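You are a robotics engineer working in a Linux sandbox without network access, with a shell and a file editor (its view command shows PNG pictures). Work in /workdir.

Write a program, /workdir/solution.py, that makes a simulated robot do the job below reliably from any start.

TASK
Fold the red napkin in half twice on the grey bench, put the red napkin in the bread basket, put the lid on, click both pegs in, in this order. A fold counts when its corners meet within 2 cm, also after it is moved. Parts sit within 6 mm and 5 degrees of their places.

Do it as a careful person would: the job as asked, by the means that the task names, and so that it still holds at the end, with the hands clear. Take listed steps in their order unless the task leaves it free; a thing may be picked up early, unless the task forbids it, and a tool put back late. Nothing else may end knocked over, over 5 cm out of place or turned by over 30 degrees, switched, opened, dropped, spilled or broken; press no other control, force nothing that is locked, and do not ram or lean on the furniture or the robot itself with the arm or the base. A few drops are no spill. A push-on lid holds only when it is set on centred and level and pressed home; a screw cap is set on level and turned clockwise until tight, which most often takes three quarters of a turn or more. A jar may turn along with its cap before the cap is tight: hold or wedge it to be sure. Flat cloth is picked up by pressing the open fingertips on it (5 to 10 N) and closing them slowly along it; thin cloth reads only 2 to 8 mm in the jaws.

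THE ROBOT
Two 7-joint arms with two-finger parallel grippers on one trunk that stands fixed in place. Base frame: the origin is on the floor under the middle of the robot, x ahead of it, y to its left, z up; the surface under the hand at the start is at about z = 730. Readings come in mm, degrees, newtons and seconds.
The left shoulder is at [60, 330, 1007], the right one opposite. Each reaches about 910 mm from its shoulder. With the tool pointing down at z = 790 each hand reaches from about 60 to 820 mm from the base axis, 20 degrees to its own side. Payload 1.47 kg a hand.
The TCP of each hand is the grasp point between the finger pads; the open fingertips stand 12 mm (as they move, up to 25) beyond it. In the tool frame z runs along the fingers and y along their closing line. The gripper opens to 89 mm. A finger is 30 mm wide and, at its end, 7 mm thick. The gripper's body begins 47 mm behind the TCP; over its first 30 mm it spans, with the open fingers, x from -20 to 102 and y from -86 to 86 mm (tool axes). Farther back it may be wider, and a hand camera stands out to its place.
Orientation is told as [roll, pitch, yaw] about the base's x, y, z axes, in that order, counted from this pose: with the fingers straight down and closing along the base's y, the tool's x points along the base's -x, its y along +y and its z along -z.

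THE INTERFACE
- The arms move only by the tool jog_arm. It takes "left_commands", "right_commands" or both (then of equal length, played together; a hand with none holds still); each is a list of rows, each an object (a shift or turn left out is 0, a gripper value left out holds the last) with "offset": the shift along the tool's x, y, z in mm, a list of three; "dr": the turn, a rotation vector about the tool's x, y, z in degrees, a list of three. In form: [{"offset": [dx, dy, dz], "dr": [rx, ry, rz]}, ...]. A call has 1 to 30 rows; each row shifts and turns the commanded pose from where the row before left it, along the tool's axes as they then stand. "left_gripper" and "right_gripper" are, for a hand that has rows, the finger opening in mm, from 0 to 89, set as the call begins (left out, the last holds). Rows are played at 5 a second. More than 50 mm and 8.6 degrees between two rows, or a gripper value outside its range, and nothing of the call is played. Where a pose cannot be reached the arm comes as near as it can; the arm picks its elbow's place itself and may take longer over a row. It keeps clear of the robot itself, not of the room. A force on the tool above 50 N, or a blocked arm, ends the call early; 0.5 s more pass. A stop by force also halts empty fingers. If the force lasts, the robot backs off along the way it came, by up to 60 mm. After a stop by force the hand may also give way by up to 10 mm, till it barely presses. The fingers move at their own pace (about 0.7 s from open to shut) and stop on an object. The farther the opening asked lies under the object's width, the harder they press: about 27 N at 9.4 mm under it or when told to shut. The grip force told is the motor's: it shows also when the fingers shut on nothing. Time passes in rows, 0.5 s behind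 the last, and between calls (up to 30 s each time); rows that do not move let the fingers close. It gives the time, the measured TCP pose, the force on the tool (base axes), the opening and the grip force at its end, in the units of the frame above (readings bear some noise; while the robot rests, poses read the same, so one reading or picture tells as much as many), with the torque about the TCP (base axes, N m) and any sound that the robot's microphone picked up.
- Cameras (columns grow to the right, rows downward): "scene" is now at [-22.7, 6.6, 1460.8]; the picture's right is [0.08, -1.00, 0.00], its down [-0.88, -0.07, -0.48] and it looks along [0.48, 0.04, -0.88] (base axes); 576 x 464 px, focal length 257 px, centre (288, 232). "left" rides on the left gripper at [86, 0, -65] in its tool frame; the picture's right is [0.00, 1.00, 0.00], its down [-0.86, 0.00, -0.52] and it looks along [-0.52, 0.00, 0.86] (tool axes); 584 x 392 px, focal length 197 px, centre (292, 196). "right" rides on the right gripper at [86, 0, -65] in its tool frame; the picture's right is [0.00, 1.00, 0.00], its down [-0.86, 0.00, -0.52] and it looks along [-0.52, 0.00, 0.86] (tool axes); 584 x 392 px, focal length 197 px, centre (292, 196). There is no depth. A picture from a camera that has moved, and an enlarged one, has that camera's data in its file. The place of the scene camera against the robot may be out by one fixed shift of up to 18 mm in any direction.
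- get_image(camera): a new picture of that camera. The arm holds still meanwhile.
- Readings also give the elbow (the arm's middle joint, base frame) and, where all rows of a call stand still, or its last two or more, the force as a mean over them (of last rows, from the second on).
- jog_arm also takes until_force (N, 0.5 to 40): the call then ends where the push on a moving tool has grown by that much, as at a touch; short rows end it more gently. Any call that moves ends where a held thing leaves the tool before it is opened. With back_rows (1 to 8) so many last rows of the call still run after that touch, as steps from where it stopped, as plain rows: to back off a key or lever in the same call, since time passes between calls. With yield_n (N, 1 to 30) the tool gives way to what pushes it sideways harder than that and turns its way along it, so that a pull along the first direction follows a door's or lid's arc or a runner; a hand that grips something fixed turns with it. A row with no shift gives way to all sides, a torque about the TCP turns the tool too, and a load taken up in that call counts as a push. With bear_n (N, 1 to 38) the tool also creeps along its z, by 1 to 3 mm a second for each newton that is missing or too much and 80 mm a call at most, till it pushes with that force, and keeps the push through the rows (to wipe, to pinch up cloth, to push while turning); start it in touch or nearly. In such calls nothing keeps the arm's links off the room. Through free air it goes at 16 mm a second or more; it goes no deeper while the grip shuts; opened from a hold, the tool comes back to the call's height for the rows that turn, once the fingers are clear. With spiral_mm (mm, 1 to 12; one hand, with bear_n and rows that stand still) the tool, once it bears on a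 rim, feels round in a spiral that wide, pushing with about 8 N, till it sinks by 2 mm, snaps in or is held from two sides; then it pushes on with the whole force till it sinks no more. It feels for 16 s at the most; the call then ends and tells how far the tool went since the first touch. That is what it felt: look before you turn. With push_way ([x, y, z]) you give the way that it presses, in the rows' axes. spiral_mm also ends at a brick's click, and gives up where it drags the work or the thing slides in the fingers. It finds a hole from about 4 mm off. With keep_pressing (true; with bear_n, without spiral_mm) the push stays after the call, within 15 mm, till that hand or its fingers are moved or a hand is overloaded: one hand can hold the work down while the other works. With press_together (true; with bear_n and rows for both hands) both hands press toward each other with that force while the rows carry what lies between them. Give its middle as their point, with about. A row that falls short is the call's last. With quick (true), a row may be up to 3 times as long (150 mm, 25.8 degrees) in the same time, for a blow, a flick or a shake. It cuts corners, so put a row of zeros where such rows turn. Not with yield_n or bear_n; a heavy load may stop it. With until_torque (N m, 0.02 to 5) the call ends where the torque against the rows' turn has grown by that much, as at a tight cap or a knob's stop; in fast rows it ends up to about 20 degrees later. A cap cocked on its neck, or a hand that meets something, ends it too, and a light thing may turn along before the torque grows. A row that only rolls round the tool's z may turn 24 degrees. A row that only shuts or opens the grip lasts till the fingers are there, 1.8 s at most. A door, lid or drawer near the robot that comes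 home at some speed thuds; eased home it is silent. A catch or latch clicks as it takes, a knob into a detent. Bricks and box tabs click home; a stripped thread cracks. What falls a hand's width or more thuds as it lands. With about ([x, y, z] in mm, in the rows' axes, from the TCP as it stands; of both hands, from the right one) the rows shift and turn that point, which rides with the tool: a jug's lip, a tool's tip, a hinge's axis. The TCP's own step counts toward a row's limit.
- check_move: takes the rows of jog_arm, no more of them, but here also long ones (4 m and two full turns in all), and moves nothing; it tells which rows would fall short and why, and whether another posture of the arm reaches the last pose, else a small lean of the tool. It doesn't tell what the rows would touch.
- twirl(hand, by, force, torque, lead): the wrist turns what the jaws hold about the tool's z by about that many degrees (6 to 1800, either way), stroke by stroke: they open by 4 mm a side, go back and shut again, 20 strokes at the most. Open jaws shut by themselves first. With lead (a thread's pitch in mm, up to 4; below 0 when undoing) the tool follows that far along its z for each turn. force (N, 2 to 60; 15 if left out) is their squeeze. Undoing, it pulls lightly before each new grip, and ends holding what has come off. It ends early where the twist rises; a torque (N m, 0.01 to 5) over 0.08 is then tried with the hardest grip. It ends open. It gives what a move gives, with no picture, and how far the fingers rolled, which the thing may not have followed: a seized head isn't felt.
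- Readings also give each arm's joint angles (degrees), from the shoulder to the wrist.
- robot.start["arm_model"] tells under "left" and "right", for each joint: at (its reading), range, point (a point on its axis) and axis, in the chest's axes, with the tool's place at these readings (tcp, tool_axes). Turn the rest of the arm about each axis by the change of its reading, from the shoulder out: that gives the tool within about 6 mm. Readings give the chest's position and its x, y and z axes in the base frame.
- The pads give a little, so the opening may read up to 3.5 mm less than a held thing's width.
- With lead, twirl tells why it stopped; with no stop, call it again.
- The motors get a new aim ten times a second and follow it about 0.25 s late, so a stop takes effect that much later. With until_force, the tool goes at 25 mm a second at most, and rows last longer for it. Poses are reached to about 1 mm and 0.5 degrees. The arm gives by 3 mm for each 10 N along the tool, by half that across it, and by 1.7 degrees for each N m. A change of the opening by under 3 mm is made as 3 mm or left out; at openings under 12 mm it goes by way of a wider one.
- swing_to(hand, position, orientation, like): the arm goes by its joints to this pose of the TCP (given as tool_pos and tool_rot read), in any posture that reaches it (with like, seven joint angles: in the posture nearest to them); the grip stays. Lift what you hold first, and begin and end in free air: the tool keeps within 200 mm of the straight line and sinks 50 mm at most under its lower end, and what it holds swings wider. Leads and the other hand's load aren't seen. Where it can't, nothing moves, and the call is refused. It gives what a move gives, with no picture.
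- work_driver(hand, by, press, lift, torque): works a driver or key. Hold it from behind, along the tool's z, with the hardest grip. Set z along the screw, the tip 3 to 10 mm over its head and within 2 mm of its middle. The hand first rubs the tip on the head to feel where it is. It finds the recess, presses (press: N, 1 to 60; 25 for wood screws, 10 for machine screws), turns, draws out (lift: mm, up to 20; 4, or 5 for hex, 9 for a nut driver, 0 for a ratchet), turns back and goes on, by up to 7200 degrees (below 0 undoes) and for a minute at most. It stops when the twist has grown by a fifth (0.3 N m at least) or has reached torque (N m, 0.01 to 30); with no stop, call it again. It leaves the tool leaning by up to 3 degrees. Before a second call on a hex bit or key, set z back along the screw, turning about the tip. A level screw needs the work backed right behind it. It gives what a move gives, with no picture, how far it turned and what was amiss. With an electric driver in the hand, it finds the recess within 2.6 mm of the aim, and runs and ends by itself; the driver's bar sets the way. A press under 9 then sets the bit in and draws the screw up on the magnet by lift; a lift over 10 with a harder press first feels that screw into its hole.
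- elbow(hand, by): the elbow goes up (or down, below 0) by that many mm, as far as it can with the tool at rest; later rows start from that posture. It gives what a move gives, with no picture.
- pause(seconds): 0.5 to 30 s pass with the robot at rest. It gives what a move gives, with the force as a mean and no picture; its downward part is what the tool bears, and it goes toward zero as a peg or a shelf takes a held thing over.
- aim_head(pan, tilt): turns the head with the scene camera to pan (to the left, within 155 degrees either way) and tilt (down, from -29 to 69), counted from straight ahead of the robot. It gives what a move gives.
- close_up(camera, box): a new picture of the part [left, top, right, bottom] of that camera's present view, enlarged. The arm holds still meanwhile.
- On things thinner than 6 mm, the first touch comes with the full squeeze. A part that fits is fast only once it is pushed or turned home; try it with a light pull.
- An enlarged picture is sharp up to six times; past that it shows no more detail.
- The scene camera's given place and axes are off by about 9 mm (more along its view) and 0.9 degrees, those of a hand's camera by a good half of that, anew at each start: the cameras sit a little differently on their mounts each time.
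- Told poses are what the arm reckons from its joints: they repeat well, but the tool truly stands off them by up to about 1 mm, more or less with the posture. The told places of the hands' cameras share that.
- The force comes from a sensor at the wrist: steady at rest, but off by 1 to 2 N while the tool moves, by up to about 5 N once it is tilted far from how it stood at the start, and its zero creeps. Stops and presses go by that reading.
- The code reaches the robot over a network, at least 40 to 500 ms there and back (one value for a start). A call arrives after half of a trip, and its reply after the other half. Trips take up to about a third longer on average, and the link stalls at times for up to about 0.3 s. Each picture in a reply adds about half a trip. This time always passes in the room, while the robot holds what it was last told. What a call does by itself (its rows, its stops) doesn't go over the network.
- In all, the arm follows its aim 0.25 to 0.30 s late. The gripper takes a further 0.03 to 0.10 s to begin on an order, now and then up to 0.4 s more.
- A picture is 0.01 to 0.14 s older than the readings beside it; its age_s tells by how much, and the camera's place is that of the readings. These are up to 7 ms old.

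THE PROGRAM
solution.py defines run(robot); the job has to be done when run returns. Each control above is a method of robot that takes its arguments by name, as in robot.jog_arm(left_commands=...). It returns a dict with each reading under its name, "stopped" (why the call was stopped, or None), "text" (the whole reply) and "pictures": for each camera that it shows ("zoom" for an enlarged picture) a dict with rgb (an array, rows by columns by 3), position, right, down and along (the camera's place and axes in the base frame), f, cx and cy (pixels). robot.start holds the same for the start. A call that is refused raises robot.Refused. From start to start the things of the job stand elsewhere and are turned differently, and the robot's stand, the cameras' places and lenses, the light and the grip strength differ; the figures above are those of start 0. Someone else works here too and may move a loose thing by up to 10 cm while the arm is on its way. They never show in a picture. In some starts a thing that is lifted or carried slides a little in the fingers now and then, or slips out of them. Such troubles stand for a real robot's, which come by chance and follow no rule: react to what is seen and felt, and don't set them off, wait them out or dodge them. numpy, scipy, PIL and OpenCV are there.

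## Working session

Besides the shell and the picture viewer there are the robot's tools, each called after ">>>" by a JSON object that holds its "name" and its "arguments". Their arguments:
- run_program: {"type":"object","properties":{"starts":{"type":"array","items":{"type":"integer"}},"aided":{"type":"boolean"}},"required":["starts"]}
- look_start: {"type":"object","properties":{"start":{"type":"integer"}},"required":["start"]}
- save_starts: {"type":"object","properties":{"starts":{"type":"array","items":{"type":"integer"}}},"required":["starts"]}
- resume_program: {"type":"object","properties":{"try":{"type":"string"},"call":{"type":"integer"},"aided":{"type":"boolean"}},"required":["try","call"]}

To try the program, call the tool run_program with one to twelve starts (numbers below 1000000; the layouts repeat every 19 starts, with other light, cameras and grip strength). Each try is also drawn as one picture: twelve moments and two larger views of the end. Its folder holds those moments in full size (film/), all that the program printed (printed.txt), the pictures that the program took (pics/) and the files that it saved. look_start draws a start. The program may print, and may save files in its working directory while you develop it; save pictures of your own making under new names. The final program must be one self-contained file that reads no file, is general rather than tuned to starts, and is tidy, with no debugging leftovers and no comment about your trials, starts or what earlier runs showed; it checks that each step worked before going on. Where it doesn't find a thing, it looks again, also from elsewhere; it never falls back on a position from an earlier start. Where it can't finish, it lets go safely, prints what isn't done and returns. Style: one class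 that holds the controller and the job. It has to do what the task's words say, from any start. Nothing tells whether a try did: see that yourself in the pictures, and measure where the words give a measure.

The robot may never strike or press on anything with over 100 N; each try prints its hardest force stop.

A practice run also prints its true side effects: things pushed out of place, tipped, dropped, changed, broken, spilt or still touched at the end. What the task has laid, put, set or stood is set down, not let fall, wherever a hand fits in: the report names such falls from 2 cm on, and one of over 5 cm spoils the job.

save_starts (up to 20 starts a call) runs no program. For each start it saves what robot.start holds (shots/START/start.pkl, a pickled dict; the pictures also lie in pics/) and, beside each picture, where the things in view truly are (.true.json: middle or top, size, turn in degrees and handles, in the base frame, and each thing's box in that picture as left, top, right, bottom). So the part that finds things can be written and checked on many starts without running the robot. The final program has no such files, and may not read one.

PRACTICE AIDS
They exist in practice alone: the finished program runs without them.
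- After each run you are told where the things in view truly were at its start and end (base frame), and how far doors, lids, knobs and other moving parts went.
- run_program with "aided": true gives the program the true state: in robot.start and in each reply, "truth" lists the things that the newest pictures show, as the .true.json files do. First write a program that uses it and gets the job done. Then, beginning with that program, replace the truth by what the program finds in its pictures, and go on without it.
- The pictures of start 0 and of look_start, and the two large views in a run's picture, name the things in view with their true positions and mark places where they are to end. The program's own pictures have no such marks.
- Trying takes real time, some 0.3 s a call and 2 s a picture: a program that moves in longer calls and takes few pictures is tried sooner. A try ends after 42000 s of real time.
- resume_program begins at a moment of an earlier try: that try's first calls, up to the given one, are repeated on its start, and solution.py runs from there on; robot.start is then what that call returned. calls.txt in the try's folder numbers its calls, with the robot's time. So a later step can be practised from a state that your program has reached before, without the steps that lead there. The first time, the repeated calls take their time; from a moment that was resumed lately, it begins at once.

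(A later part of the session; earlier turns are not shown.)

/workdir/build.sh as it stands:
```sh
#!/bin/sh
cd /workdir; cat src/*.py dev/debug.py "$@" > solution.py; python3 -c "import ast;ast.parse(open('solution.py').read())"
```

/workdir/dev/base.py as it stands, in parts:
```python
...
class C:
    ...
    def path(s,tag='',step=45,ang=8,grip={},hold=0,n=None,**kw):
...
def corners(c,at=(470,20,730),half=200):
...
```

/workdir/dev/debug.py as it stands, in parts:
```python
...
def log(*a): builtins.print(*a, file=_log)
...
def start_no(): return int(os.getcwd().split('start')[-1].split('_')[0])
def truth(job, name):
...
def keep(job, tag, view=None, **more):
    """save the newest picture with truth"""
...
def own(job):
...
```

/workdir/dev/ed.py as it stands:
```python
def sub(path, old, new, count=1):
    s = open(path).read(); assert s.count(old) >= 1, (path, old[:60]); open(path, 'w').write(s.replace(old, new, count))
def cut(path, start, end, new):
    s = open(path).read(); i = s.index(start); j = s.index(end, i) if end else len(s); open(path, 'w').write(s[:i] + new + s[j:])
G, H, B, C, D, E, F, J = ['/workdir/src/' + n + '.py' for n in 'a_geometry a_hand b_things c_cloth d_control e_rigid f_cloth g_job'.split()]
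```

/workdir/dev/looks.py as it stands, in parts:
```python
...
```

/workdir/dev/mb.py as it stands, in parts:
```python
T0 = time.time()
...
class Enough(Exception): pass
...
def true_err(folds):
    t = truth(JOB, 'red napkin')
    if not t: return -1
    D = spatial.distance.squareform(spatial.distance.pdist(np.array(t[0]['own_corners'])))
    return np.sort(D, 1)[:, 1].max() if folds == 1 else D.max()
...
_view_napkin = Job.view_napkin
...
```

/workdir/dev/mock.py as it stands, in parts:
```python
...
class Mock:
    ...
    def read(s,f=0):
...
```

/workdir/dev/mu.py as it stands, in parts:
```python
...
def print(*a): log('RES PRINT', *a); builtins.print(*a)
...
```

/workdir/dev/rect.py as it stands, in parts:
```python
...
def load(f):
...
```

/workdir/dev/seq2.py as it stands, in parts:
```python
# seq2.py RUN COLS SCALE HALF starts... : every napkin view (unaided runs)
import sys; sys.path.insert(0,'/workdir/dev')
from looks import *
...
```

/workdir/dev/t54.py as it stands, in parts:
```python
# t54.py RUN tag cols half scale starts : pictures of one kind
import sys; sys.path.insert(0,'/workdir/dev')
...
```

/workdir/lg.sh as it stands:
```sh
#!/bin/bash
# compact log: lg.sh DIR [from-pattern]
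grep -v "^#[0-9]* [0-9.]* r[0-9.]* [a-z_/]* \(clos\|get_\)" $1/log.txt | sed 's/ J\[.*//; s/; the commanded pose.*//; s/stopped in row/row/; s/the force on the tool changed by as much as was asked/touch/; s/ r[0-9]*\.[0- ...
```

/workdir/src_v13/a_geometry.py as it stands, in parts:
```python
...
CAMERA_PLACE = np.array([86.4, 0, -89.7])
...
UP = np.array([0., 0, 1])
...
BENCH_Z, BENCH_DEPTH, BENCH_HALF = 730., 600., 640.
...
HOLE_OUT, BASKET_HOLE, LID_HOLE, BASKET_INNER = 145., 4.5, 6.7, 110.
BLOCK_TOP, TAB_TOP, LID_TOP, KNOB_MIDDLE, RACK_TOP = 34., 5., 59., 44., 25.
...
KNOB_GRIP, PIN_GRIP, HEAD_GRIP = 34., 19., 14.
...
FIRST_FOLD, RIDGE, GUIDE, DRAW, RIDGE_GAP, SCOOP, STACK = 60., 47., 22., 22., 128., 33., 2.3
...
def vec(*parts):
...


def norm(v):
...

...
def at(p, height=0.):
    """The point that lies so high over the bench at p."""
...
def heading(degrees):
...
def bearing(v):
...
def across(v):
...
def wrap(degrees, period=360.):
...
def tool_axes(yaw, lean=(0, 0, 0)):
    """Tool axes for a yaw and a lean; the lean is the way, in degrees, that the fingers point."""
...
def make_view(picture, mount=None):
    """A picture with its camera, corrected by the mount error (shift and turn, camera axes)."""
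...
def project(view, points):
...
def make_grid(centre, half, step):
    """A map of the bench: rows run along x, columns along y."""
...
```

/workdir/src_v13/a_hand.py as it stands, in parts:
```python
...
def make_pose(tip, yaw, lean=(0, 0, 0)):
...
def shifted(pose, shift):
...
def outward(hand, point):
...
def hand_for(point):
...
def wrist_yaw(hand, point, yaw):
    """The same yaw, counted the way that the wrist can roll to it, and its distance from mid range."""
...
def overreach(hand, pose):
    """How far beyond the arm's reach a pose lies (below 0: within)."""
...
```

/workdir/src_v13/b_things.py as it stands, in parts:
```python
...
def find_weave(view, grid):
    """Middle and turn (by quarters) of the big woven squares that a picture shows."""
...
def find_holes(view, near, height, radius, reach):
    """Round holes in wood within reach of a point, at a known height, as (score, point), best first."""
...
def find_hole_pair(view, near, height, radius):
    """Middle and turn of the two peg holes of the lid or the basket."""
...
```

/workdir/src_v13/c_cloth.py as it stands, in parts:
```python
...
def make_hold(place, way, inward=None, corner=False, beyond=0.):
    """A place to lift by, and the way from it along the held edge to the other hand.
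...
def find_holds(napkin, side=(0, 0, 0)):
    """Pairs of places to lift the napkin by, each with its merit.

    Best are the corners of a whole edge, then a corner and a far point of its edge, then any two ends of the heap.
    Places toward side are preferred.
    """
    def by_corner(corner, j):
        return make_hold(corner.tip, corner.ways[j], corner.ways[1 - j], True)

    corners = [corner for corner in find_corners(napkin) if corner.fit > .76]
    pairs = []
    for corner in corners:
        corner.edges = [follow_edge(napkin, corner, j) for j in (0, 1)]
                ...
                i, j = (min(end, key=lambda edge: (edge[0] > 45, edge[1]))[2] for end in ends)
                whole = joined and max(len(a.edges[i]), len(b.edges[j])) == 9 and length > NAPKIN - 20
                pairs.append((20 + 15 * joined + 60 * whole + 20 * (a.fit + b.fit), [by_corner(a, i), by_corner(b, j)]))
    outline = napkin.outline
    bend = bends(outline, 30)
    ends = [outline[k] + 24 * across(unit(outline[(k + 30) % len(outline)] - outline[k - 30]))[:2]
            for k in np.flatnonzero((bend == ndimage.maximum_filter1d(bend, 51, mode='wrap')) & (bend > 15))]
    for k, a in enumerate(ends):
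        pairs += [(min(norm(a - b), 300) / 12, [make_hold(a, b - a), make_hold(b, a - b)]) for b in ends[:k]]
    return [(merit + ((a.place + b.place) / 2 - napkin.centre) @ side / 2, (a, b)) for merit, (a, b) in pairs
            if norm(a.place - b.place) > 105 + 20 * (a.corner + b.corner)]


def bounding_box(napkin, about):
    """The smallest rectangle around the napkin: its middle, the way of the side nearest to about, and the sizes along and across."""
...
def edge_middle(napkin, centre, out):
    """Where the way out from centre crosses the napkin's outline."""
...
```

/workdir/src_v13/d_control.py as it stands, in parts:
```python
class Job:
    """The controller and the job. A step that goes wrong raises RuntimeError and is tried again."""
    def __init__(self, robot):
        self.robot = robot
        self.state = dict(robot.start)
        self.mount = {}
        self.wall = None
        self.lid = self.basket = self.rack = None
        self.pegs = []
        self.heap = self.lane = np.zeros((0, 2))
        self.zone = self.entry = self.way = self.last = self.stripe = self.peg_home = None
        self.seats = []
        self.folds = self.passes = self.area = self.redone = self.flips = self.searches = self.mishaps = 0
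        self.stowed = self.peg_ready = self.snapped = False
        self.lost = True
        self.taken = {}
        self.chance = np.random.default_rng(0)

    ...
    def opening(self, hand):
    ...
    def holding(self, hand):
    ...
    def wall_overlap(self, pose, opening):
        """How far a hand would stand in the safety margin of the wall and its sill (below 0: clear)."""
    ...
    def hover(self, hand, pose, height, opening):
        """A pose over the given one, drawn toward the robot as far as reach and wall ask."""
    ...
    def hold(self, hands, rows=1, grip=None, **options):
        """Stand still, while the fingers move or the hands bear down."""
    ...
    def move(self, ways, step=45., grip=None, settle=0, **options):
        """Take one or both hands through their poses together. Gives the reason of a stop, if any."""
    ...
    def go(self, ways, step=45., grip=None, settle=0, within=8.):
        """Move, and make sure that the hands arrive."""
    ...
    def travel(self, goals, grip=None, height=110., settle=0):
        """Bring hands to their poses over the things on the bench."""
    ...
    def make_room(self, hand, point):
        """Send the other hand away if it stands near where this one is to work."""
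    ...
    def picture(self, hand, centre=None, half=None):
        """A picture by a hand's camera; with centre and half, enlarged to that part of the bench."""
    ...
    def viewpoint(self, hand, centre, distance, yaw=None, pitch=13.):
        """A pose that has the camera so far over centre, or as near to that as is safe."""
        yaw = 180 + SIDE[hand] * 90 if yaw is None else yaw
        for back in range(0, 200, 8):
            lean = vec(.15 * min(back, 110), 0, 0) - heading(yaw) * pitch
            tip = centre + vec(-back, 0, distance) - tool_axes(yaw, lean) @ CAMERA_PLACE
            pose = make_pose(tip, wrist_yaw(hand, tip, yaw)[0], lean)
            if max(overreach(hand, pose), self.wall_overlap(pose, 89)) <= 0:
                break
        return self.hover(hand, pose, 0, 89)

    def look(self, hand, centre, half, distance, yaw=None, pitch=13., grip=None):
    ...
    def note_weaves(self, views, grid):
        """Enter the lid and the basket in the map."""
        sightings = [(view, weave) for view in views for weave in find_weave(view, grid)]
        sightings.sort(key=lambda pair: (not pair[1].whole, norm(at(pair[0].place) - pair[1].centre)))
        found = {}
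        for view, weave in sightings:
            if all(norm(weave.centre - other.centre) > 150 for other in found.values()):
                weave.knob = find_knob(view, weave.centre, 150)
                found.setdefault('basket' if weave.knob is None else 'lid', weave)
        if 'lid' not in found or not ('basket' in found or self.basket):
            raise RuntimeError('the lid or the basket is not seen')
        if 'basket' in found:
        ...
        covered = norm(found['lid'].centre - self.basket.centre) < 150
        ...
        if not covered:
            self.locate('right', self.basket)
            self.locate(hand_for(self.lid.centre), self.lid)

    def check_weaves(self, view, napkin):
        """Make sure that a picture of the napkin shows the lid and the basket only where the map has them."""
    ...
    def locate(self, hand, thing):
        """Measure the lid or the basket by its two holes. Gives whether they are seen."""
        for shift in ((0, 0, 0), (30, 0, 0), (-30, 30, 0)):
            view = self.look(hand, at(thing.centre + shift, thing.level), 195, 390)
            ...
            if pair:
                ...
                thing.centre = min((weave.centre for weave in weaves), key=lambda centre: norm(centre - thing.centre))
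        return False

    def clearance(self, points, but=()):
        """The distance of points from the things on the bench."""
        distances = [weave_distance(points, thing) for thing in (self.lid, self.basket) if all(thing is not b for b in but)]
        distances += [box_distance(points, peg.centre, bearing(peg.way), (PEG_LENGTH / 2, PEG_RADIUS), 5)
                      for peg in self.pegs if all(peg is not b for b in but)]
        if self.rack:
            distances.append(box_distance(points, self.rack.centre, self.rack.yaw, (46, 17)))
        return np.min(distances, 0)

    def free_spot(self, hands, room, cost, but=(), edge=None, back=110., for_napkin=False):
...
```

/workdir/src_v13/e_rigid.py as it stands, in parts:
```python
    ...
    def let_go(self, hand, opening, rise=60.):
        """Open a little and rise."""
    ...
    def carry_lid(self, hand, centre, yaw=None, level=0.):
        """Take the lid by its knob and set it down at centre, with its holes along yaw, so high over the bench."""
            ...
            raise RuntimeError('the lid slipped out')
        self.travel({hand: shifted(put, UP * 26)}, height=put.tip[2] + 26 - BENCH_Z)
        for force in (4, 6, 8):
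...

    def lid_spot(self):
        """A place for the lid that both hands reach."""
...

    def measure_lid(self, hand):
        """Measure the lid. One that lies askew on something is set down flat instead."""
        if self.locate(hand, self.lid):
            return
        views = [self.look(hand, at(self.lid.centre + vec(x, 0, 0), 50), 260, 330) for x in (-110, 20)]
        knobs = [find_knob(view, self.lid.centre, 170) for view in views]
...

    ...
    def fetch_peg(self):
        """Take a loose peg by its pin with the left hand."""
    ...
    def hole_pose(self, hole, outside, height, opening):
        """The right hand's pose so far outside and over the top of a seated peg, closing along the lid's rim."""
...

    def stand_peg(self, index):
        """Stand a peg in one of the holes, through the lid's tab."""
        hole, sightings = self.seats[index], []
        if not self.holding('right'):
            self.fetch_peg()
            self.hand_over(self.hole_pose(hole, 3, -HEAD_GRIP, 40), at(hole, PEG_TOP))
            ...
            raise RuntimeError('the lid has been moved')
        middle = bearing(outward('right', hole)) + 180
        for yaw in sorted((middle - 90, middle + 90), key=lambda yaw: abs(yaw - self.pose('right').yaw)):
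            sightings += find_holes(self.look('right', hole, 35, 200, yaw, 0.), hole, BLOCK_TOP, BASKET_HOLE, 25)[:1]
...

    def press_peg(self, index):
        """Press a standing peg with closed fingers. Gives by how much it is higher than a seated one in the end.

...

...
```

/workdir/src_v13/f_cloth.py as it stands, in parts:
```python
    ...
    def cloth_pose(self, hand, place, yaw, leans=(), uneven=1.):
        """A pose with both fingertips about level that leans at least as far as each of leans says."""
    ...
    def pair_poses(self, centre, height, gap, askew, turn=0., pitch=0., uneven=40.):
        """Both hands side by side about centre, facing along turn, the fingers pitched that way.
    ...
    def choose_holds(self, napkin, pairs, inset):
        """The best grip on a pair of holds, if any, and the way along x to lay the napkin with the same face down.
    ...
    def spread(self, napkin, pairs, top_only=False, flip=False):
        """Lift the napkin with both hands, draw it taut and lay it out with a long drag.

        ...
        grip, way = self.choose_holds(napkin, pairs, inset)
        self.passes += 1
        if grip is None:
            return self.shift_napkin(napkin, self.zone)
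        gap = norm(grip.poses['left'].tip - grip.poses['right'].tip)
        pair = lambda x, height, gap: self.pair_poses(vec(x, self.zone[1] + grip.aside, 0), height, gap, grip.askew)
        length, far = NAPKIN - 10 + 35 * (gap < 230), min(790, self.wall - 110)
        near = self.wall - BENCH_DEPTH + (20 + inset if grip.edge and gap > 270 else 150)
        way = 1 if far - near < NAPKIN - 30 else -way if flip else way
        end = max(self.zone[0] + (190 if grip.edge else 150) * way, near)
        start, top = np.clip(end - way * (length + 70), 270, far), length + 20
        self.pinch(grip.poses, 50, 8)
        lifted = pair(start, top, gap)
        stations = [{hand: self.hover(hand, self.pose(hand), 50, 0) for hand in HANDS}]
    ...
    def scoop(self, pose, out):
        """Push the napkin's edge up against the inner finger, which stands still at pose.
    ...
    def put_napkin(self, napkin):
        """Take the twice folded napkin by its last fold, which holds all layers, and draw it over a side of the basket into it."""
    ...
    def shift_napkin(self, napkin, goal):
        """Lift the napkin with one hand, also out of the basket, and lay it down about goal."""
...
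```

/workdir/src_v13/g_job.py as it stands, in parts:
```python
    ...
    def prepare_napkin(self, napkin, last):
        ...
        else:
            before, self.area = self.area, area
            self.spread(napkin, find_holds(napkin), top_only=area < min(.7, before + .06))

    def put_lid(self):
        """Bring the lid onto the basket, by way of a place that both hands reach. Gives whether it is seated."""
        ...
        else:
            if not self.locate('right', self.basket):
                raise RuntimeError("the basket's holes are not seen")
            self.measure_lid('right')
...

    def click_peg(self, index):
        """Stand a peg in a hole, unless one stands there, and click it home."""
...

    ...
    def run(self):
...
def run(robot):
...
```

```bash
cd /workdir; cat > dev/t60.py <<'E'
import pickle,glob,sys,re
import numpy as np
from scipy import spatial
np.set_printoptions(suppress=True, linewidth=200, precision=0)
for d in sorted(glob.glob('runs/1[23]*')):
    try: L=pickle.load(open(d+'/looks.pkl','rb'))
    except Exception: continue
    seen=re.findall(r'RES === (quarter|stowed) true (-?\d+) seen (\d+)',open(d+'/log.txt').read())
    L=[l for l in L if l['tag'] in ('quarter','stowed') and l['truth']]
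    for l,s in zip(L,seen):
        Q=np.array(l['truth']['own_corners']); way=l['way']; side=np.array([-way[1],way[0],0])
        o=np.argsort(Q[:,2]); m=Q.mean(0)
        print(d[5:].replace('_start',' '),l['tag'][:2],'true %2d'%spatial.distance.pdist(Q).max(),'seen',s[2].rjust(2),' '.join('c%d(%3d %3d %2d)'%(k,(Q[k]-m)@way,(Q[k]-m)@side,Q[k,2]-730) for k in range(4)),'top',int(l['truth']['top_z']-730))
E
python3 dev/t60.py
```

```text
129 81 qu true 10 seen 10 c0(  3   1  1) c1(  2  -6  1) c2( -6   1  1) c3(  1   4  5) top 17
129 81 st true 16 seen  5 c0(  5   1  5) c1(  0  -3  5) c2(-10   0  5) c3(  4   0 10) top 33
129 83 qu true 15 seen  7 c0(  4   0  2) c1(  3  -4  1) c2( -9   5  1) c3(  2  -1  3) top 16
129 83 st true  6 seen  6 c0(  1   1  6) c1( -1  -1  6) c2( -2   2  5) c3(  1  -2  8) top 21
129 85 qu true 13 seen 15 c0( -6  -1  1) c1( -1   4  5) c2(  2   2  5) c3(  4  -6  1) top 15
129 85 st true 17 seen  8 c0(-11   0  5) c1(  4   1 10) c2(  5   3  8) c3(  2  -4  5) top 31
129 86 qu true 13 seen  7 c0( -6   3  1) c1(  0   2  7) c2(  0  -2  4) c3(  5  -2  1) top 16
129 86 st true  9 seen  9 c0( -3   2  5) c1(  3  -1  9) c2( -1   0  8) c3(  1   0  5) top 35
129 87 qu true 11 seen  6 c0( -7   0  1) c1(  1  -1  6) c2(  2   2  5) c3(  3  -1  1) top 15
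129 89 qu true 15 seen  7 c0(  2  -1  1) c1(  4  -4  1) c2( -8   3  3) c3(  2   2  2) top 17
129 89 st true 10 seen  7 c0(  1  -2  6) c1(  0  -1  5) c2( -5   4  6) c3(  3  -1  6) top 22
129 90 qu true 10 seen  8 c0(  2   1  3) c1(  2  -3  1) c2( -4  -1  1) c3( -1   3  8) top 16
129 90 st true  9 seen  4 c0(  1   0 10) c1(  1  -1  5) c2( -1   0  5) c3( -1   1 13) top 20
130 100 qu true 19 seen  9 c0(  3   1  1) c1(  4  -8  1) c2( -9   4  2) c3(  1   2  1) top 21
130 100 st true 11 seen  5 c0(  2   1  5) c1(  1  -4  5) c2( -4   4  5) c3(  0  -1  6) top 19
130 101 qu true 10 seen 10 c0( -4   3  1) c1( -4   0  3) c2(  5  -1  2) c3(  3  -1  1) top 15
130 101 st true 10 seen  9 c0( -3   5  5) c1( -2  -5  7) c2(  2   0  6) c3(  2   0  5) top 21
130 102 qu true 21 seen  8 c0( -6   8  1) c1(  4   4  5) c2(  5   0  4) c3( -4 -12  0) top 17
130 102 st true  7 seen  3 c0(  0   3  5) c1(  0   0 12) c2(  0  -1  9) c3(  0  -1  5) top 21
130 103 qu true 15 seen  8 c0(  5   4  4) c1(  6  -2  2) c2( -5   2  1) c3( -6  -4 10) top 17
130 103 st true 37 seen 19 c0(  3   9  7) c1(  3   6  6) c2( -1   9  5) c3( -5 -25 11) top 28
130 110 qu true 15 seen 16 c0( -3   0  1) c1(  2  -8  1) c2(  3   0  1) c3( -2   6  3) top 21
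130 110 st true 69 seen  7 c0( 13   2  5) c1( 17  -6  5) c2( 17   2  5) c3(-48   2 26) top 42
130 92 qu true  9 seen 11 c0(  4   1  1) c1( -1  -5  1) c2( -3   1  1) c3(  0   2  1) top 18
130 92 st true  6 seen  5 c0(  1   2  5) c1(  0  -3  5) c2( -2   2  5) c3(  1  -1  7) top 20
130 93 qu true 10 seen 10 c0( -3   4  1) c1( -2   2  9) c2(  3  -2  3) c3(  2  -3  1) top 15
130 93 st true 20 seen 16 c0(  0   3  5) c1(-11   3 15) c2(  5  -4  7) c3(  5  -3  5) top 24
130 96 qu true 37 seen  8 c0(  9   0  5) c1( 10  -1  1) c2(-25   0 11) c3(  4   1 12) top 17
130 96 st true 16 seen  4 c0(  0   1 12) c1(  3   0  7) c2( -1   3  5) c3( -2  -6 18) top 23
130 97 qu true 11 seen  8 c0( -5   0  1) c1( -1   1 10) c2(  2   1  1) c3(  3  -3  1) top 16
130 97 st true  9 seen  5 c0( -2   2  5) c1(  0   0 14) c2(  0   1  6) c3(  1  -3  5) top 22
130 98 qu true  8 seen  8 c0(  1   1  2) c1(  0  -3  3) c2( -4   2  1) c3(  3   0  1) top 14
130 98 st true 10 seen  6 c0(  1   0  8) c1( -3  -5  9) c2(  0   3  5) c3(  2   1  5) top 19
130 99 qu true 10 seen  9 c0(  3   1  7) c1(  2  -5  6) c2( -3   0  1) c3( -2   4  6) top 16
130 99 st true  8 seen  6 c0(  1   2 12) c1(  0  -3 11) c2( -2   2  6) c3(  1   0 13) top 21
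```

```bash
cd /workdir; cat > /tmp/e1.py <<'E'
import sys; sys.path.insert(0,'/workdir/dev')
from ed import *
# viewpoint
cut(D,"        for back in range(0, 200, 8):\n            lean = vec(.15","        return self.hover(hand, pose, 0, 89)",
'''        ways = heading(0), outward(hand, centre)
        for back, way in ((back, way) for back in range(0, 200, 8) for way in ways[:1 + (back > 110)]):
            lean = .15 * min(back, 110) * way - heading(yaw) * pitch
            tip = centre + UP * distance - back * way - tool_axes(yaw, lean) @ CAMERA_PLACE
            pose = make_pose(tip, wrist_yaw(hand, tip, yaw)[0], lean)
            if max(overreach(hand, pose), self.wall_overlap(pose, 89)) <= 0:
                break
''')
cut(D,"        for shift in ((0, 0, 0), (30, 0, 0), (-30, 30, 0)):","    def clearance(",
'''        near = thing.centre
        for shift in ((0, 0, 0), (30, 0, 0), (-30, 30, 0)):
            view = self.look(hand, at(near + shift, thing.level), 195, 390)
            pair = find_hole_pair(view, near, thing.level, thing.hole)
            other = self.basket if thing is self.lid else self.lid
            if pair and (thing.level > BLOCK_TOP or norm(pair.centre - other.centre) > 40):
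                vars(thing).update(vars(pair))
                return True
            weaves = find_weave(self.picture(hand), make_grid(near, 300, 2.))
            near = min((weave.centre for weave in weaves), key=lambda centre: norm(centre - thing.centre), default=near)
        return False

''')
# lid
cut(E,"        self.travel({hand: shifted(put, UP * 26)}, height=put.tip[2] + 26 - BENCH_Z)","    def lid_spot(",
'''        for twist in (0, 4, -4, 8, -8, 12, -12):
            if self.lower_lid(hand, make_pose(put.tip, put.yaw + twist, put.lean)) or not level:
                break
        else:
            raise RuntimeError('the lid does not sink onto the basket')
        lid.centre, lid.yaw, lid.level = at(centre), yaw, level + TAB_TOP
        self.let_go(hand, 50)

    def lower_lid(self, hand, put):
        """Lower the lid gently. Gives whether it gets down; one that has twisted in the fingers stays up on the basket's rim."""
        self.travel({hand: shifted(put, UP * 26)}, height=put.tip[2] + 26 - BENCH_Z)
        for force in (4, 7):
            self.move({hand: shifted(put, -UP * 5)}, step=4., until_force=force)
            if self.opening(hand) < 12:
                raise RuntimeError('the lid slipped out')
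            if self.pose(hand).tip[2] < put.tip[2] + 7:
                return True
        return False

''')
sub(E,"        if self.locate(hand, self.lid):\n            return\n","        if any(self.locate(either, self.lid) for either in dict.fromkeys((hand, hand_for(self.lid.centre)))):\n            return\n")
cut(J,"        else:\n            if not self.locate('right', self.basket):","    def click_peg(",
'''            return False
        self.measure_lid('right')
        if self.locate('right', self.basket):
            self.carry_lid('right', self.basket.centre, self.basket.yaw, BLOCK_TOP)
        elif norm(self.lid.centre - self.basket.centre) < 300:
            self.carry_lid('right', self.lid_spot())
        else:
            raise RuntimeError("the basket's holes are not seen")
        return False

''')
sub(J,"        else:\n            self.locate('right', self.basket)\n            self.put_napkin(napkin)\n",
"        elif self.locate('right', self.basket) or self.mishaps > 2:\n            self.put_napkin(napkin)\n        else:\n            raise RuntimeError(\"the basket's holes are not seen\")\n")
# pegs
cut(E,"        hole, sightings = self.seats[index], []","        if not self.holding('right'):\n            self.fetch_peg()","        hole = self.seats[index]\n")
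cut(E,"        middle = bearing(outward('right', hole)) + 180\n        for yaw in sorted(","    def press_peg(",
'''        self.seats[index] = self.measure_hole(hole)
        insert = self.hole_pose(self.seats[index], 3, -HEAD_GRIP, 40)
        self.travel({'right': shifted(insert, UP * 30)}, height=110., settle=1)
        if not self.holding('right'):
            raise RuntimeError('the peg slipped out')
        self.peg_ready = self.snapped = False
        self.taken.pop('right', None)
        entered = lambda most: self.snapped or self.pose('right').tip[2] - insert.tip[2] <= most
        self.move({'right': shifted(insert, UP * 2)}, step=4., until_force=10)
        for most in (11, 9):
            if entered(most):
                break
            self.hold(['right'], 3, bear_n=10, spiral_mm=4)
        if not entered(16):
            self.go({'right': shifted(self.pose('right'), UP * 30)}, step=15.)
            self.taken['right'] = self.peg_home
            raise RuntimeError('the peg does not enter its hole')
        self.seats[index] += (self.pose('right').tip - insert.tip) * vec(1, 1, 0)
        self.let_go('right', 40, 38.)

''')
sub(E,"    def stand_peg(self, index):",'''    def measure_hole(self, hole):
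        """Where one of the basket's holes is. Two looks with the hand turned opposite ways cancel the camera's error."""
        middle = bearing(outward('right', hole)) + 180
        yaws = sorted((middle - 90, middle + 90), key=lambda yaw: abs(yaw - self.pose('right').yaw))
        first, second = (find_holes(self.look('right', hole, 35, 200, yaw, 0.), hole, BLOCK_TOP, BASKET_HOLE, 25) for yaw in yaws)
        pairs = [(s + t, (p + q) / 2) for s, p in first for t, q in second if norm(p - q) < 8 and norm((p + q) / 2 - hole) < 16]
        if not pairs:
            raise RuntimeError('the hole for the peg is not seen')
        return max(pairs, key=lambda pair: pair[0])[1]

    def stand_peg(self, index):''')
# spreading
sub(C,"        pairs += [(min(norm(a - b), 300) / 12, [make_hold(a, b - a), make_hold(b, a - b)]) for b in ends[:k]]",
"        pairs += [(min(norm(a - b), 900 - 2 * norm(a - b)) / 12, [make_hold(a, b - a), make_hold(b, a - b)]) for b in ends[:k]]")
sub(C,"then any two ends of the heap.\n    Places","then two ends of the heap,\n    unless they lie as far apart as opposite corners. Places")
cut(F,"        self.passes += 1\n        if grip is None:","        length, far =",
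'''        if grip is None:
            grip, way = self.choose_holds(napkin, find_holds(napkin), inset)
        self.passes += 1
        if grip is None:
            return self.shift_napkin(napkin, self.zone)
        room = self.clearance(np.linspace(self.zone - (190, 0, 0), self.zone + (220, 0, 0), 30)).min() - 20
        taken = norm(grip.poses['left'].tip - grip.poses['right'].tip)
        gap, spare = min(taken, max(2 * room, grip.reach)), max(0, room - max(taken, grip.reach) / 2)
        side = self.zone[1] + np.clip(grip.aside, -spare, spare)
        pair = lambda x, height, gap: self.pair_poses(vec(x, side, 0), height, gap, grip.askew)
''')
cut(J,"            before, self.area = self.area, area\n","    def put_lid(",
'''            self.stalls, self.area = (self.stalls + 1) * (area < min(.7, self.area + .06)), area
            if self.stalls > 4:
                self.stalls = self.area = 0
                self.shift_napkin(napkin, self.zone)
            else:
                self.spread(napkin, find_holds(napkin), top_only=self.stalls > 0)

''')
sub(D,"        self.folds = self.passes = self.area = self.redone = self.flips = self.searches = self.mishaps = 0\n",
"        self.folds = self.passes = self.area = self.stalls = self.redone = self.flips = self.searches = self.mishaps = 0\n")
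E
python3 /tmp/e1.py; diff -r src src_v13 | head -220; python3 - <<'E'
import pickle,glob
for f in sorted(glob.glob('/workdir/runs/131_start1011/state_*.pkl')):
    d=pickle.load(open(f,'rb')); print(f[-14:],d['zone'],d['basket'].centre,d['lid'].centre)
E
./lg.sh runs/131_start1011 200 | grep -A16 "^#317"
```

```text
diff -r src/c_cloth.py src_v13/c_cloth.py
116,117c116,117
<     Best are the corners of a whole edge, then a corner and a far point of its edge, then two ends of the heap,
<     unless they lie as far apart as opposite corners. Places toward side are preferred.
---
>     Best are the corners of a whole edge, then a corner and a far point of its edge, then any two ends of the heap.
>     Places toward side are preferred.
145c145
<         pairs += [(min(norm(a - b), 900 - 2 * norm(a - b)) / 12, [make_hold(a, b - a), make_hold(b, a - b)]) for b in ends[:k]]
---
>         pairs += [(min(norm(a - b), 300) / 12, [make_hold(a, b - a), make_hold(b, a - b)]) for b in ends[:k]]
diff -r src/d_control.py src_v13/d_control.py
16c16
<         self.folds = self.passes = self.area = self.stalls = self.redone = self.flips = self.searches = self.mishaps = 0
---
>         self.folds = self.passes = self.area = self.redone = self.flips = self.searches = self.mishaps = 0
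215,218c215,217
<         ways = heading(0), outward(hand, centre)
<         for back, way in ((back, way) for back in range(0, 200, 8) for way in ways[:1 + (back > 110)]):
<             lean = .15 * min(back, 110) * way - heading(yaw) * pitch
<             tip = centre + UP * distance - back * way - tool_axes(yaw, lean) @ CAMERA_PLACE
---
>         for back in range(0, 200, 8):
>             lean = vec(.15 * min(back, 110), 0, 0) - heading(yaw) * pitch
>             tip = centre + vec(-back, 0, distance) - tool_axes(yaw, lean) @ CAMERA_PLACE
318d316
<         near = thing.centre
320,323c318,320
<             view = self.look(hand, at(near + shift, thing.level), 195, 390)
<             pair = find_hole_pair(view, near, thing.level, thing.hole)
<             other = self.basket if thing is self.lid else self.lid
<             if pair and (thing.level > BLOCK_TOP or norm(pair.centre - other.centre) > 40):
---
>             view = self.look(hand, at(thing.centre + shift, thing.level), 195, 390)
>             pair = find_hole_pair(view, thing.centre, thing.level, thing.hole)
>             if pair:
326,327c323,325
<             weaves = find_weave(self.picture(hand), make_grid(near, 300, 2.))
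<             near = min((weave.centre for weave in weaves), key=lambda centre: norm(centre - thing.centre), default=near)
---
>             weaves = find_weave(self.picture(hand), make_grid(thing.centre, 300, 2.))
>             if weaves:
>                 thing.centre = min((weave.centre for weave in weaves), key=lambda centre: norm(centre - thing.centre))
diff -r src/e_rigid.py src_v13/e_rigid.py
42,43c42,45
<         for twist in (0, 4, -4, 8, -8, 12, -12):
<             if self.lower_lid(hand, make_pose(put.tip, put.yaw + twist, put.lean)) or not level:
---
>         self.travel({hand: shifted(put, UP * 26)}, height=put.tip[2] + 26 - BENCH_Z)
>         for force in (4, 6, 8):
>             self.move({hand: shifted(put, -UP * 5)}, step=4., until_force=force)
>             if self.pose(hand).tip[2] < put.tip[2] + 7 or not level:
50,60d51
<     def lower_lid(self, hand, put):
<         """Lower the lid gently. Gives whether it gets down; one that has twisted in the fingers stays up on the basket's rim."""
<         self.travel({hand: shifted(put, UP * 26)}, height=put.tip[2] + 26 - BENCH_Z)
<         for force in (4, 7):
<             self.move({hand: shifted(put, -UP * 5)}, step=4., until_force=force)
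<             if self.opening(hand) < 12:
<                 raise RuntimeError('the lid slipped out')
<             if self.pose(hand).tip[2] < put.tip[2] + 7:
<                 return True
<         return False
< 
72c63
<         if any(self.locate(either, self.lid) for either in dict.fromkeys((hand, hand_for(self.lid.centre)))):
---
>         if self.locate(hand, self.lid):
230,239d220
<     def measure_hole(self, hole):
<         """Where one of the basket's holes is. Two looks with the hand turned opposite ways cancel the camera's error."""
<         middle = bearing(outward('right', hole)) + 180
<         yaws = sorted((middle - 90, middle + 90), key=lambda yaw: abs(yaw - self.pose('right').yaw))
<         first, second = (find_holes(self.look('right', hole, 35, 200, yaw, 0.), hole, BLOCK_TOP, BASKET_HOLE, 25) for yaw in yaws)
<         pairs = [(s + t, (p + q) / 2) for s, p in first for t, q in second if norm(p - q) < 8 and norm((p + q) / 2 - hole) < 16]
<         if not pairs:
<             raise RuntimeError('the hole for the peg is not seen')
<         return max(pairs, key=lambda pair: pair[0])[1]
< 
242c223
<         hole = self.seats[index]
---
>         hole, sightings = self.seats[index], []
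249c230,235
<         self.seats[index] = self.measure_hole(hole)
---
>         middle = bearing(outward('right', hole)) + 180
>         for yaw in sorted((middle - 90, middle + 90), key=lambda yaw: abs(yaw - self.pose('right').yaw)):
>             sightings += find_holes(self.look('right', hole, 35, 200, yaw, 0.), hole, BLOCK_TOP, BASKET_HOLE, 25)[:1]
>         if len(sightings) < 2 or norm(sightings[0][1] - sightings[1][1]) > 8:
>             raise RuntimeError('the hole for the peg is not seen')
>         self.seats[index] = (sightings[0][1] + sightings[1][1]) / 2
255,256d240
<         self.taken.pop('right', None)
<         entered = lambda most: self.snapped or self.pose('right').tip[2] - insert.tip[2] <= most
258,259c242,244
<         for most in (11, 9):
<             if entered(most):
---
>         for tries, most in enumerate((11, 8, 8)):
>             pose = self.pose('right')
>             if self.snapped or pose.tip[2] - insert.tip[2] <= most:
260a246,248
>             if tries == 2:
>                 self.go({'right': shifted(pose, UP * 30)}, step=15.)
>                 raise RuntimeError('the peg does not enter its hole')
262,266c250
<         if not entered(16):
<             self.go({'right': shifted(self.pose('right'), UP * 30)}, step=15.)
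<             self.taken['right'] = self.peg_home
<             raise RuntimeError('the peg does not enter its hole')
<         self.seats[index] += (self.pose('right').tip - insert.tip) * vec(1, 1, 0)
---
>         self.seats[index] += (pose.tip - insert.tip) * vec(1, 1, 0)
diff -r src/f_cloth.py src_v13/f_cloth.py
189,190d188
<         if grip is None:
<             grip, way = self.choose_holds(napkin, find_holds(napkin), inset)
194,198c192,193
<         room = self.clearance(np.linspace(self.zone - (190, 0, 0), self.zone + (220, 0, 0), 30)).min() - 20
<         taken = norm(grip.poses['left'].tip - grip.poses['right'].tip)
<         gap, spare = min(taken, max(2 * room, grip.reach)), max(0, room - max(taken, grip.reach) / 2)
<         side = self.zone[1] + np.clip(grip.aside, -spare, spare)
<         pair = lambda x, height, gap: self.pair_poses(vec(x, side, 0), height, gap, grip.askew)
---
>         gap = norm(grip.poses['left'].tip - grip.poses['right'].tip)
>         pair = lambda x, height, gap: self.pair_poses(vec(x, self.zone[1] + grip.aside, 0), height, gap, grip.askew)
diff -r src/g_job.py src_v13/g_job.py
22,23d21
<         elif self.locate('right', self.basket) or self.mishaps > 2:
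<             self.put_napkin(napkin)
25c23,24
<             raise RuntimeError("the basket's holes are not seen")
---
>             self.locate('right', self.basket)
>             self.put_napkin(napkin)
48,53c47,48
<             self.stalls, self.area = (self.stalls + 1) * (area < min(.7, self.area + .06)), area
<             if self.stalls > 4:
<                 self.stalls = self.area = 0
<                 self.shift_napkin(napkin, self.zone)
<             else:
<                 self.spread(napkin, find_holds(napkin), top_only=self.stalls > 0)
---
>             before, self.area = self.area, area
>             self.spread(napkin, find_holds(napkin), top_only=area < min(.7, before + .06))
67,72d61
<             return False
<         self.measure_lid('right')
<         if self.locate('right', self.basket):
<             self.carry_lid('right', self.basket.centre, self.basket.yaw, BLOCK_TOP)
<         elif norm(self.lid.centre - self.basket.centre) < 300:
<             self.carry_lid('right', self.lid_spot())
74c63,66
<             raise RuntimeError("the basket's holes are not seen")
---
>             if not self.locate('right', self.basket):
>                 raise RuntimeError("the basket's holes are not seen")
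>             self.measure_lid('right')
>             self.carry_lid('right', self.basket.centre, self.basket.yaw, BLOCK_TOP)
te_flat174.pkl [505.5  63.  730. ] [ 596.66969243 -230.1341729   730.        ] [470. 435. 730.]
te_flat176.pkl [505.5  63.  730. ] [ 596.66969243 -230.1341729   730.        ] [470. 435. 730.]
#317 767.9 advance_napkin/prepare_napkin/spread left=16 right=16 l [552.9 230.1 781.8] y-90 F[-1.1, -1.7, -2.8] o2.3/28 r [552.1 -72.1 785.7] y90 l[-1. -0.] F[-0.2, 1.3, 0.3] o2.1/12 > stops so far: 2
RES PRINT Trying again: row 15 (right hand): the force on the tool passed its limit at 50 N (the readings are from after the stop)
#318 771.5 recover/put_back/travel left=10 right=10 l [409.1 225.4 756.1] y-50 F[-0.2, -0.2, -0.7] o2.3/28 r [585.6 11.5 754.9] y130 F[-0.6, -0.4, -0.1] o2.1/11 > stops so far: 2, the hardest at 50 N
#319 773.8 recover/put_back left=6 right=6 until_force=4 l [408.2 225.5 733. ] y-50 F[0.4, -0.5, 0.4] o2.3/27 r [586.7 11. 733.3] y130 F[-0.9, 0.1, 0.7] o2.1/12 > stops so far: 2, the hardest at 50 N 
#320 776.0 recover/put_back/hold left=1 right=1 leftG=40.0 rightG=40.0 l [408.3 225.5 733. ] y-50 F[-0.1, 0.0, -0.5] o39.5/0 r [585.8 9.7 732.2] y130 F[-0.4, -0.3, -0.1] o40.0/0 > stops so far: 2, the
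#321 777.4 recover/put_back left=3 right=3 l [408. 225.5 792.6] y-50 F[-0.3, -0.2, -0.6] o39.5/0 r [585.3 10. 791.1] y130 F[-0.7, -0.4, -0.6] o40.0/0 > stops so far: 2, the hardest at 50 N
#322 781.2 recover/rest/travel left=15 right=15 l [ 400.8 440.7 1009.8] y-90 F[-0.1, -0.2, -0.5] o39.5/0 r [ 403.6 -440.3 1013.3] y90 F[-0.3, -0.4, -0.4] o40.0/0 > stops so far: 2, the hardest at 50 N
#323 783.6 recover/survey/travel left=8 right=8 l [ 439.9 539.7 1130.5] y-90 F[-0.2, -0.2, -0.5] o39.5/0 r [ 440.8 -398.7 1129.5] y90 F[-0.4, -0.3, -0.4] o40.0/0 > stops so far: 2, the hardest at 50 N
#326 788.1 recover/survey/travel left=14 l [ 438.8 129.5 1130.8] y-90 F[-0.1, -0.1, -0.5] o39.5/0 > stops so far: 2, the hardest at 50 N
#328 791.5 look/make_room/rest/travel left=10 l [ 401.2 440. 1008.7] y-90 F[-0.3, -0.3, -0.3] o39.5/0 > stops so far: 2, the hardest at 50 N
#329 794.5 note_weaves/locate/look/travel right=11 r [ 603.8 -165.8 1046.7] y90 l[ -0. -13.] F[-0.6, -0.3, 0.2] o40.0/0 > stops so far: 2, the hardest at 50 N
#331 797.1 note_weaves/locate/look/travel left=7 l [ 470.6 377.4 1018.5] y-90 l[ 0. 13.] F[0.1, 0.0, -0.5] o39.5/0 > stops so far: 2, the hardest at 50 N
#333 801.6 advance_napkin/view_napkin/travel left=13 right=13 l [ 460.9 -6. 1102.3] y-90 l[-0. 13.] F[0.1, -0.1, -0.3] o39.5/0 r [ 398.6 -439. 1009.8] y90 F[-0.5, -0.4, -0.6] o40.0/0 > stops so far: 2
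RES p15s call 334 t 802
RES area 0.62 min 77
RES holds {'left': 0, 'right': 0} -1 [(array([366., 149.]), 257, array([0., 0.])), (array([353., -82.]), 97, array([0., 0.]))]
#335 807.2 spread/pinch/press/travel left=12 right=12 leftG=50.0 rightG=50.0 l [367.9 147.6 750.7] y-103 F[-0.2, 0.0, -0.2] o49.7/0 r [353.6 -82. 752.3] y97 F[-0.4, -0.4, -0.5] o49.9/0 > stops so far:
```

```bash
cd /workdir; python3 - <<'E'
import sys; sys.path.insert(0,'/workdir/dev')
from ed import *
sub(D,"""            other = self.basket if thing is self.lid else self.lid
            if pair and (thing.level > BLOCK_TOP or norm(pair.centre - other.centre) > 40):
""","            if pair:\n")
E
cat > dev/mx.py <<'E'
LIMIT, ONLY_NAPKIN, CYCLES_UNTIL = 56, False, 64
VARIANTS = {
    'V0': (22., [(-185, 85, 0), (-110, 95, 0), (-40, 75, 0), (30, 50, 5), (77, 25, 10), (62, 10, 10)]),
    'V1': (22., [(-185, 85, 0), (-110, 105, 0), (-40, 115, 0), (-5, 112, 0), (25, 90, 0), (50, 50, 5), (70, 22, 10), (68, 10, 10)]),
    'V2': (22., [(-185, 85, 0), (-130, 130, 0), (-70, 150, 0), (-50, 140, 0), (-20, 115, 0), (20, 80, 0), (50, 40, 5), (70, 20, 10), (68, 10, 10)]),
    'V3': (9., [(-185, 85, 0), (-110, 95, 0), (-40, 75, 0), (30, 50, 5), (77, 25, 10), (72, 10, 10)]),
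    'V4': (9., [(-185, 85, 0), (-110, 105, 0), (-40, 115, 0), (-5, 112, 0), (25, 90, 0), (50, 50, 5), (70, 22, 10), (68, 10, 10)]),
    'V5': (22., [(-185, 85, 0), (-110, 95, 0), (-40, 92, 0), (20, 88, 0), (50, 62, 5), (74, 28, 10), (72, 10, 10)]),
    'V6': (42., [(-185, 85, 0), (-110, 95, 0), (-40, 92, 0), (30, 85, 0), (70, 45, 8), (74, 22, 10), (72, 10, 10)]),
}
_shots = []
def shot(job, tag):
    v = make_view(job.robot.get_image(camera='scene')['pictures']['scene']) if not hasattr(job, '_scene') else job._scene
    job._scene = v
    u, w = project(v, at(job.basket.centre, 10)); half = 150 * v.f / norm(v.place - job.basket.centre)
    H, W = v.rgb.shape[:2]; u, w = np.clip(u, half * 1.24, W - half * 1.24), np.clip(w, half, H - half)
    rgb = job.robot.close_up(camera='scene', box=[int(u - half * 1.24), int(w - half), int(u + half * 1.24), int(w + half)])['pictures']['zoom']['rgb']
    _shots.append((tag, cv2.imencode('.jpg', np.asarray(rgb)[:, :, ::-1])[1])); pickle.dump(_shots, open('shots.pkl', 'wb'))
def stage2(job, tag, pic=False):
    if pic:
        try: shot(job, tag)
        except Exception as e: log('shot failed', e)
    t = truth(job, 'red napkin') if pic else None
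    Q = np.array(t[0]['own_corners']) if t else own(job)
    if Q is None: log('CYC', tag, 'unseen'); return
    D = Q - job.basket.centre
    log('CYC', tag, 'err', int(spatial.distance.pdist(Q).max()), 'top', int(truth(job, 'red napkin')[0]['top_z'] - 730), 'u', (D @ job.entry).round().astype(int).tolist(),
        'v', (D @ across(job.entry)).round().astype(int).tolist(), 'z', D[:, 2].round().astype(int).tolist(), 'op', job.opening('right'), 'min', round((time.time() - T0) / 60))
def _put(self, napkin):
    centre, way, _ = bounding_box(napkin, 0)
    out, basket = -way, self.basket.centre
    self.entry = entry = heading(bearing(self.entry) + wrap(self.basket.yaw - bearing(self.entry), 90))
    place, turn = edge_middle(napkin, centre, out) - SCOOP * out, wrap(bearing(entry) - bearing(out))
    arm = norm(place - centre)
    easiest = 180 + (bearing(outward('right', place)) + bearing(outward('right', basket)) - turn) / 2
    yaw = easiest + wrap(bearing(out) + 90 - easiest, 180)
    pick, ready = self.cloth_pose('right', place, yaw, uneven=0.), basket - (200 + arm) * entry
    def stations(path):
        return [make_pose(tip, pick.yaw + turned, self.cloth_pose('right', tip, yaw + turned, [lean * entry], 40.).lean) for tip, turned, lean in path]
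    def middle(share):
        return centre + 90 * share * (1 - share) * out + share ** 2 * (ready - centre)
    def along(path, step, **k):
        self.go({'right': stations((at(basket + u * entry, h), turn, lean) for u, h, lean in path)}, step=step, **k)
    self.make_room('right', place)
    self.scoop(pick, out)
    self.go({'right': stations((at(middle(share) + arm * heading(bearing(out) + share * turn), 22), share * turn, 0) for share in np.linspace(0, 1, 9))}, step=22.)
    self.heap = basket[None, :2]
    names = list(VARIANTS); k = STARTS.index(start_no()) if start_no() in STARTS else 0
    stride = 1 + k % 6
    for n in range(40):
        name = names[(k // 2 + n * stride) % len(names)] if n or k > 1 else 'V0'
        stage2(self, 'ready')
        step, path = VARIANTS[name]
        along(path, step, settle=3); stage2(self, name, True)
        if time.time() - T0 > CYCLES_UNTIL * 60 or getattr(self, '_cycled', 0): break
        along([(50, 60, 5), (10, 140, 0), (-20, 215, 0), (-310, 215, 0), (-345, 150, 0), (-320, 100, 0), (-275, 45, 0), (-240, 22, 0), (-200, 22, 0)], 30., within=25.)
    self._cycled = 1
    self.let_go('right', 40, 90.)
Job.put_napkin = _put
Job.go = _go
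_sm2 = Job.stowed_miss
def _sm3(job):
    _sm2(job); return 0
Job.stowed_miss = _sm3
def _vn2(job):
    if time.time() - T0 > (LIMIT + 6 * (job.folds > 0)) * 60 and not getattr(job, '_cycled', 0): raise Enough()
    nap = _view_napkin(job); keep(job, 'p%d' % job.passes + {'spread': '', None: 's'}[job.last] if not job.folds else 'f%d' % job.folds); return nap
Job.view_napkin = _vn2
_rec = Job.recover
def _rc(job):
    if time.time() - T0 > 78 * 60: raise Enough()
    _rec(job)
Job.recover = _rc
Job.hanging = _hanging
STARTS = [1000, 1002, 1004, 1007, 1008, 1009, 1001, 1005, 1006, 1003, 1010, 110]
def main(job):
    global JOB
    JOB = job; job.run()
E
./build.sh dev/mb.py dev/mx.py; sed -n 1,200p dev/mock.py; cat dev/t53.py
```

```text
import sys; sys.path.insert(0,'/workdir/dev')
from looks import *
import re
exec(''.join(open(f).read() for f in sorted(glob.glob('/workdir/src/[d-g]_*.py'))))
class Mock:
    class Refused(Exception): pass
    def __init__(s):
        s.P={h:vec(400,SIDE[h]*440,1035) for h in HANDS}; s.R={h:tool_axes(180+SIDE[h]*90) for h in HANDS}; s.o={h:50. for h in HANDS}; s.yaw={h:180+SIDE[h]*90. for h in HANDS}
        s.worst=-999; s.low=999; s.roll=0; s.rows=0; s.start=s.read(); s.trace=[]
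    def read(s,f=0):
        o=dict(stopped=None,text='')
        for h in HANDS:
            tip=s.P[h]+TIP*s.R[h][:,2]; mid=bearing(outward(h,tip))+180
            o.update({h+'_tool_pos':s.P[h].tolist(),h+'_tool_rot':Rotation.from_matrix(s.R[h]@TOOL_DOWN).as_euler('xyz',degrees=True).tolist(),h+'_opening':s.o[h],h+'_finger_force':27.*(s.o[h]<6),h+'_ft_force':[0,0,f],h+'_joint angles':[0,0,0,100,0,50,SIDE[h]*(s.yaw[h]-mid)]})
        return o
    def jog_arm(s,**k):
        for h in HANDS:
            if h+'_gripper' in k: s.o[h]=max(k[h+'_gripper'],3.6)
            for r in k.get(h+'_commands',[]):
                assert norm(r['offset'])<=50 and norm(r.get('dr',[0]))<=8.6,r
                s.P[h]=s.P[h]+s.R[h]@r['offset']; s.R[h]=s.R[h]@spin(r.get('dr',[0,0,0]))
                y,l=yaw_and_lean(s.R[h]); s.yaw[h]+=wrap(y-s.yaw[h]); p=make_pose(s.P[h]+TIP*s.R[h][:,2],s.yaw[h],l); s.rows+=1; s.trace.append((h,p))
                s.worst=max(s.worst,overreach(h,p)); s.roll=max(s.roll,abs(s.yaw[h]-bearing(outward(h,p.tip))-180))
        return s.read(k.get('bear_n',0))
def cases(tag,runs):
    for run in runs:
      for d in sorted(glob.glob(f'runs/{run}_*')):
        S={int(re.findall(r'(\d+)\.pkl',f)[0]):f for f in glob.glob(d+'/state_[fhq]*.pkl')}
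        for e in load(d):
            if e['call'] in S and e['truth'] and e['tag'].startswith(tag):
                job=Job(Mock()); vars(job).update(pickle.load(open(S[e['call']],'rb'))); job.taken={}
                yield d[5:],job,map_napkin(e['view'],make_grid(at(e['truth']['centre']),(290,250),1.2)); break
def report(name,job,f):
    try: f(); r='ok'
    except RuntimeError as e: r=str(e)
    m=job.robot; room=min(job.clearance(q[q[:,2]<BENCH_Z+54],[job.basket]).min() for q in (hull(p,40) for h,p in m.trace) if (q[:,2]<BENCH_Z+54).any())
    print(name,r,'rows',m.rows,'over %d roll %d lean %d room %d'%(m.worst,m.roll,max(norm(p.lean) for h,p in m.trace),room))
import sys; sys.path.insert(0,'/workdir/dev')
import mock; from mock import *
from PIL import Image
def pview(f):
    j=json.load(open(f.replace('.png','.json'))); j['rgb']=np.array(Image.open(f).convert('RGB')); return j
# search places
for d in sorted(glob.glob('runs/130_*')):
    S=sorted(glob.glob(d+'/state_part*.pkl'),key=lambda f:int(re.findall(r'(\d+)\.pkl',f)[0]))
    if len(S)<3: continue
    job=Job(Mock()); vars(job).update(pickle.load(open(S[2],'rb'))); job.taken={}
    cams=[]
    def pic(hand,c=None,h=None):
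        p=job.pose(hand); cams.append(int(norm((p.tip+p.axes@CAMERA_PLACE-c)[:2]))); return None
    job.picture=pic; job.note_pegs=lambda *a,**k:[]
    try: job.search_pegs()
    except RuntimeError as e: print(d,e,'over %d roll %d low %d'%(job.robot.worst,job.robot.roll,min(p.tip[2] for h,p in job.robot.trace)),cams)
    # moved basket
    st=pickle.load(open(S[1],'rb'))
    for f in sorted(glob.glob(d+'/pics/*_zoom.png')):
        j=json.load(open(f.replace('.png','.json')))
        if norm(vec(*j['position'])[:2]-st['lid'].centre[:2])<160 and j['position'][2]>1120: last=f
    job=Job(Mock()); vars(job).update(st); true=[s.copy() for s in job.seats]
    job.look=lambda *a,**k: make_view(pview(last),st['mount']['right'])
    a=job.lid_stays(); job.seats=[s+vec(40,30,0) for s in job.seats]; b=job.lid_stays()
    print('    stays',a,b,[(s-t).round(1).tolist() for s,t in zip(job.seats,true)])
    # out of the basket
    S=glob.glob(d+'/state_stowed*.pkl'); job=Job(Mock()); vars(job).update(pickle.load(open(S[0],'rb'))); job.taken={}
    e=[e for e in load(d) if e['tag']=='f2'][-1]; nap=map_napkin(e['view'],make_grid(at(e['truth']['centre']),(290,250),1.2))
    job.shift_napkin(nap,job.zone); m=job.robot
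    low=min((p for h,p in m.trace[:len(m.trace)//2] if h=='right'),key=lambda p:p.tip[2]); D=low.tip-job.basket.centre
    print('    shift over %d roll %d'%(m.worst,m.roll),'uv',int(D@job.entry),int(D@across(job.entry)),'yaw',int(wrap(low.yaw-bearing(job.entry))),'lean',low.lean.round(), 'nap',int((nap.centre-job.basket.centre)@job.entry))
```

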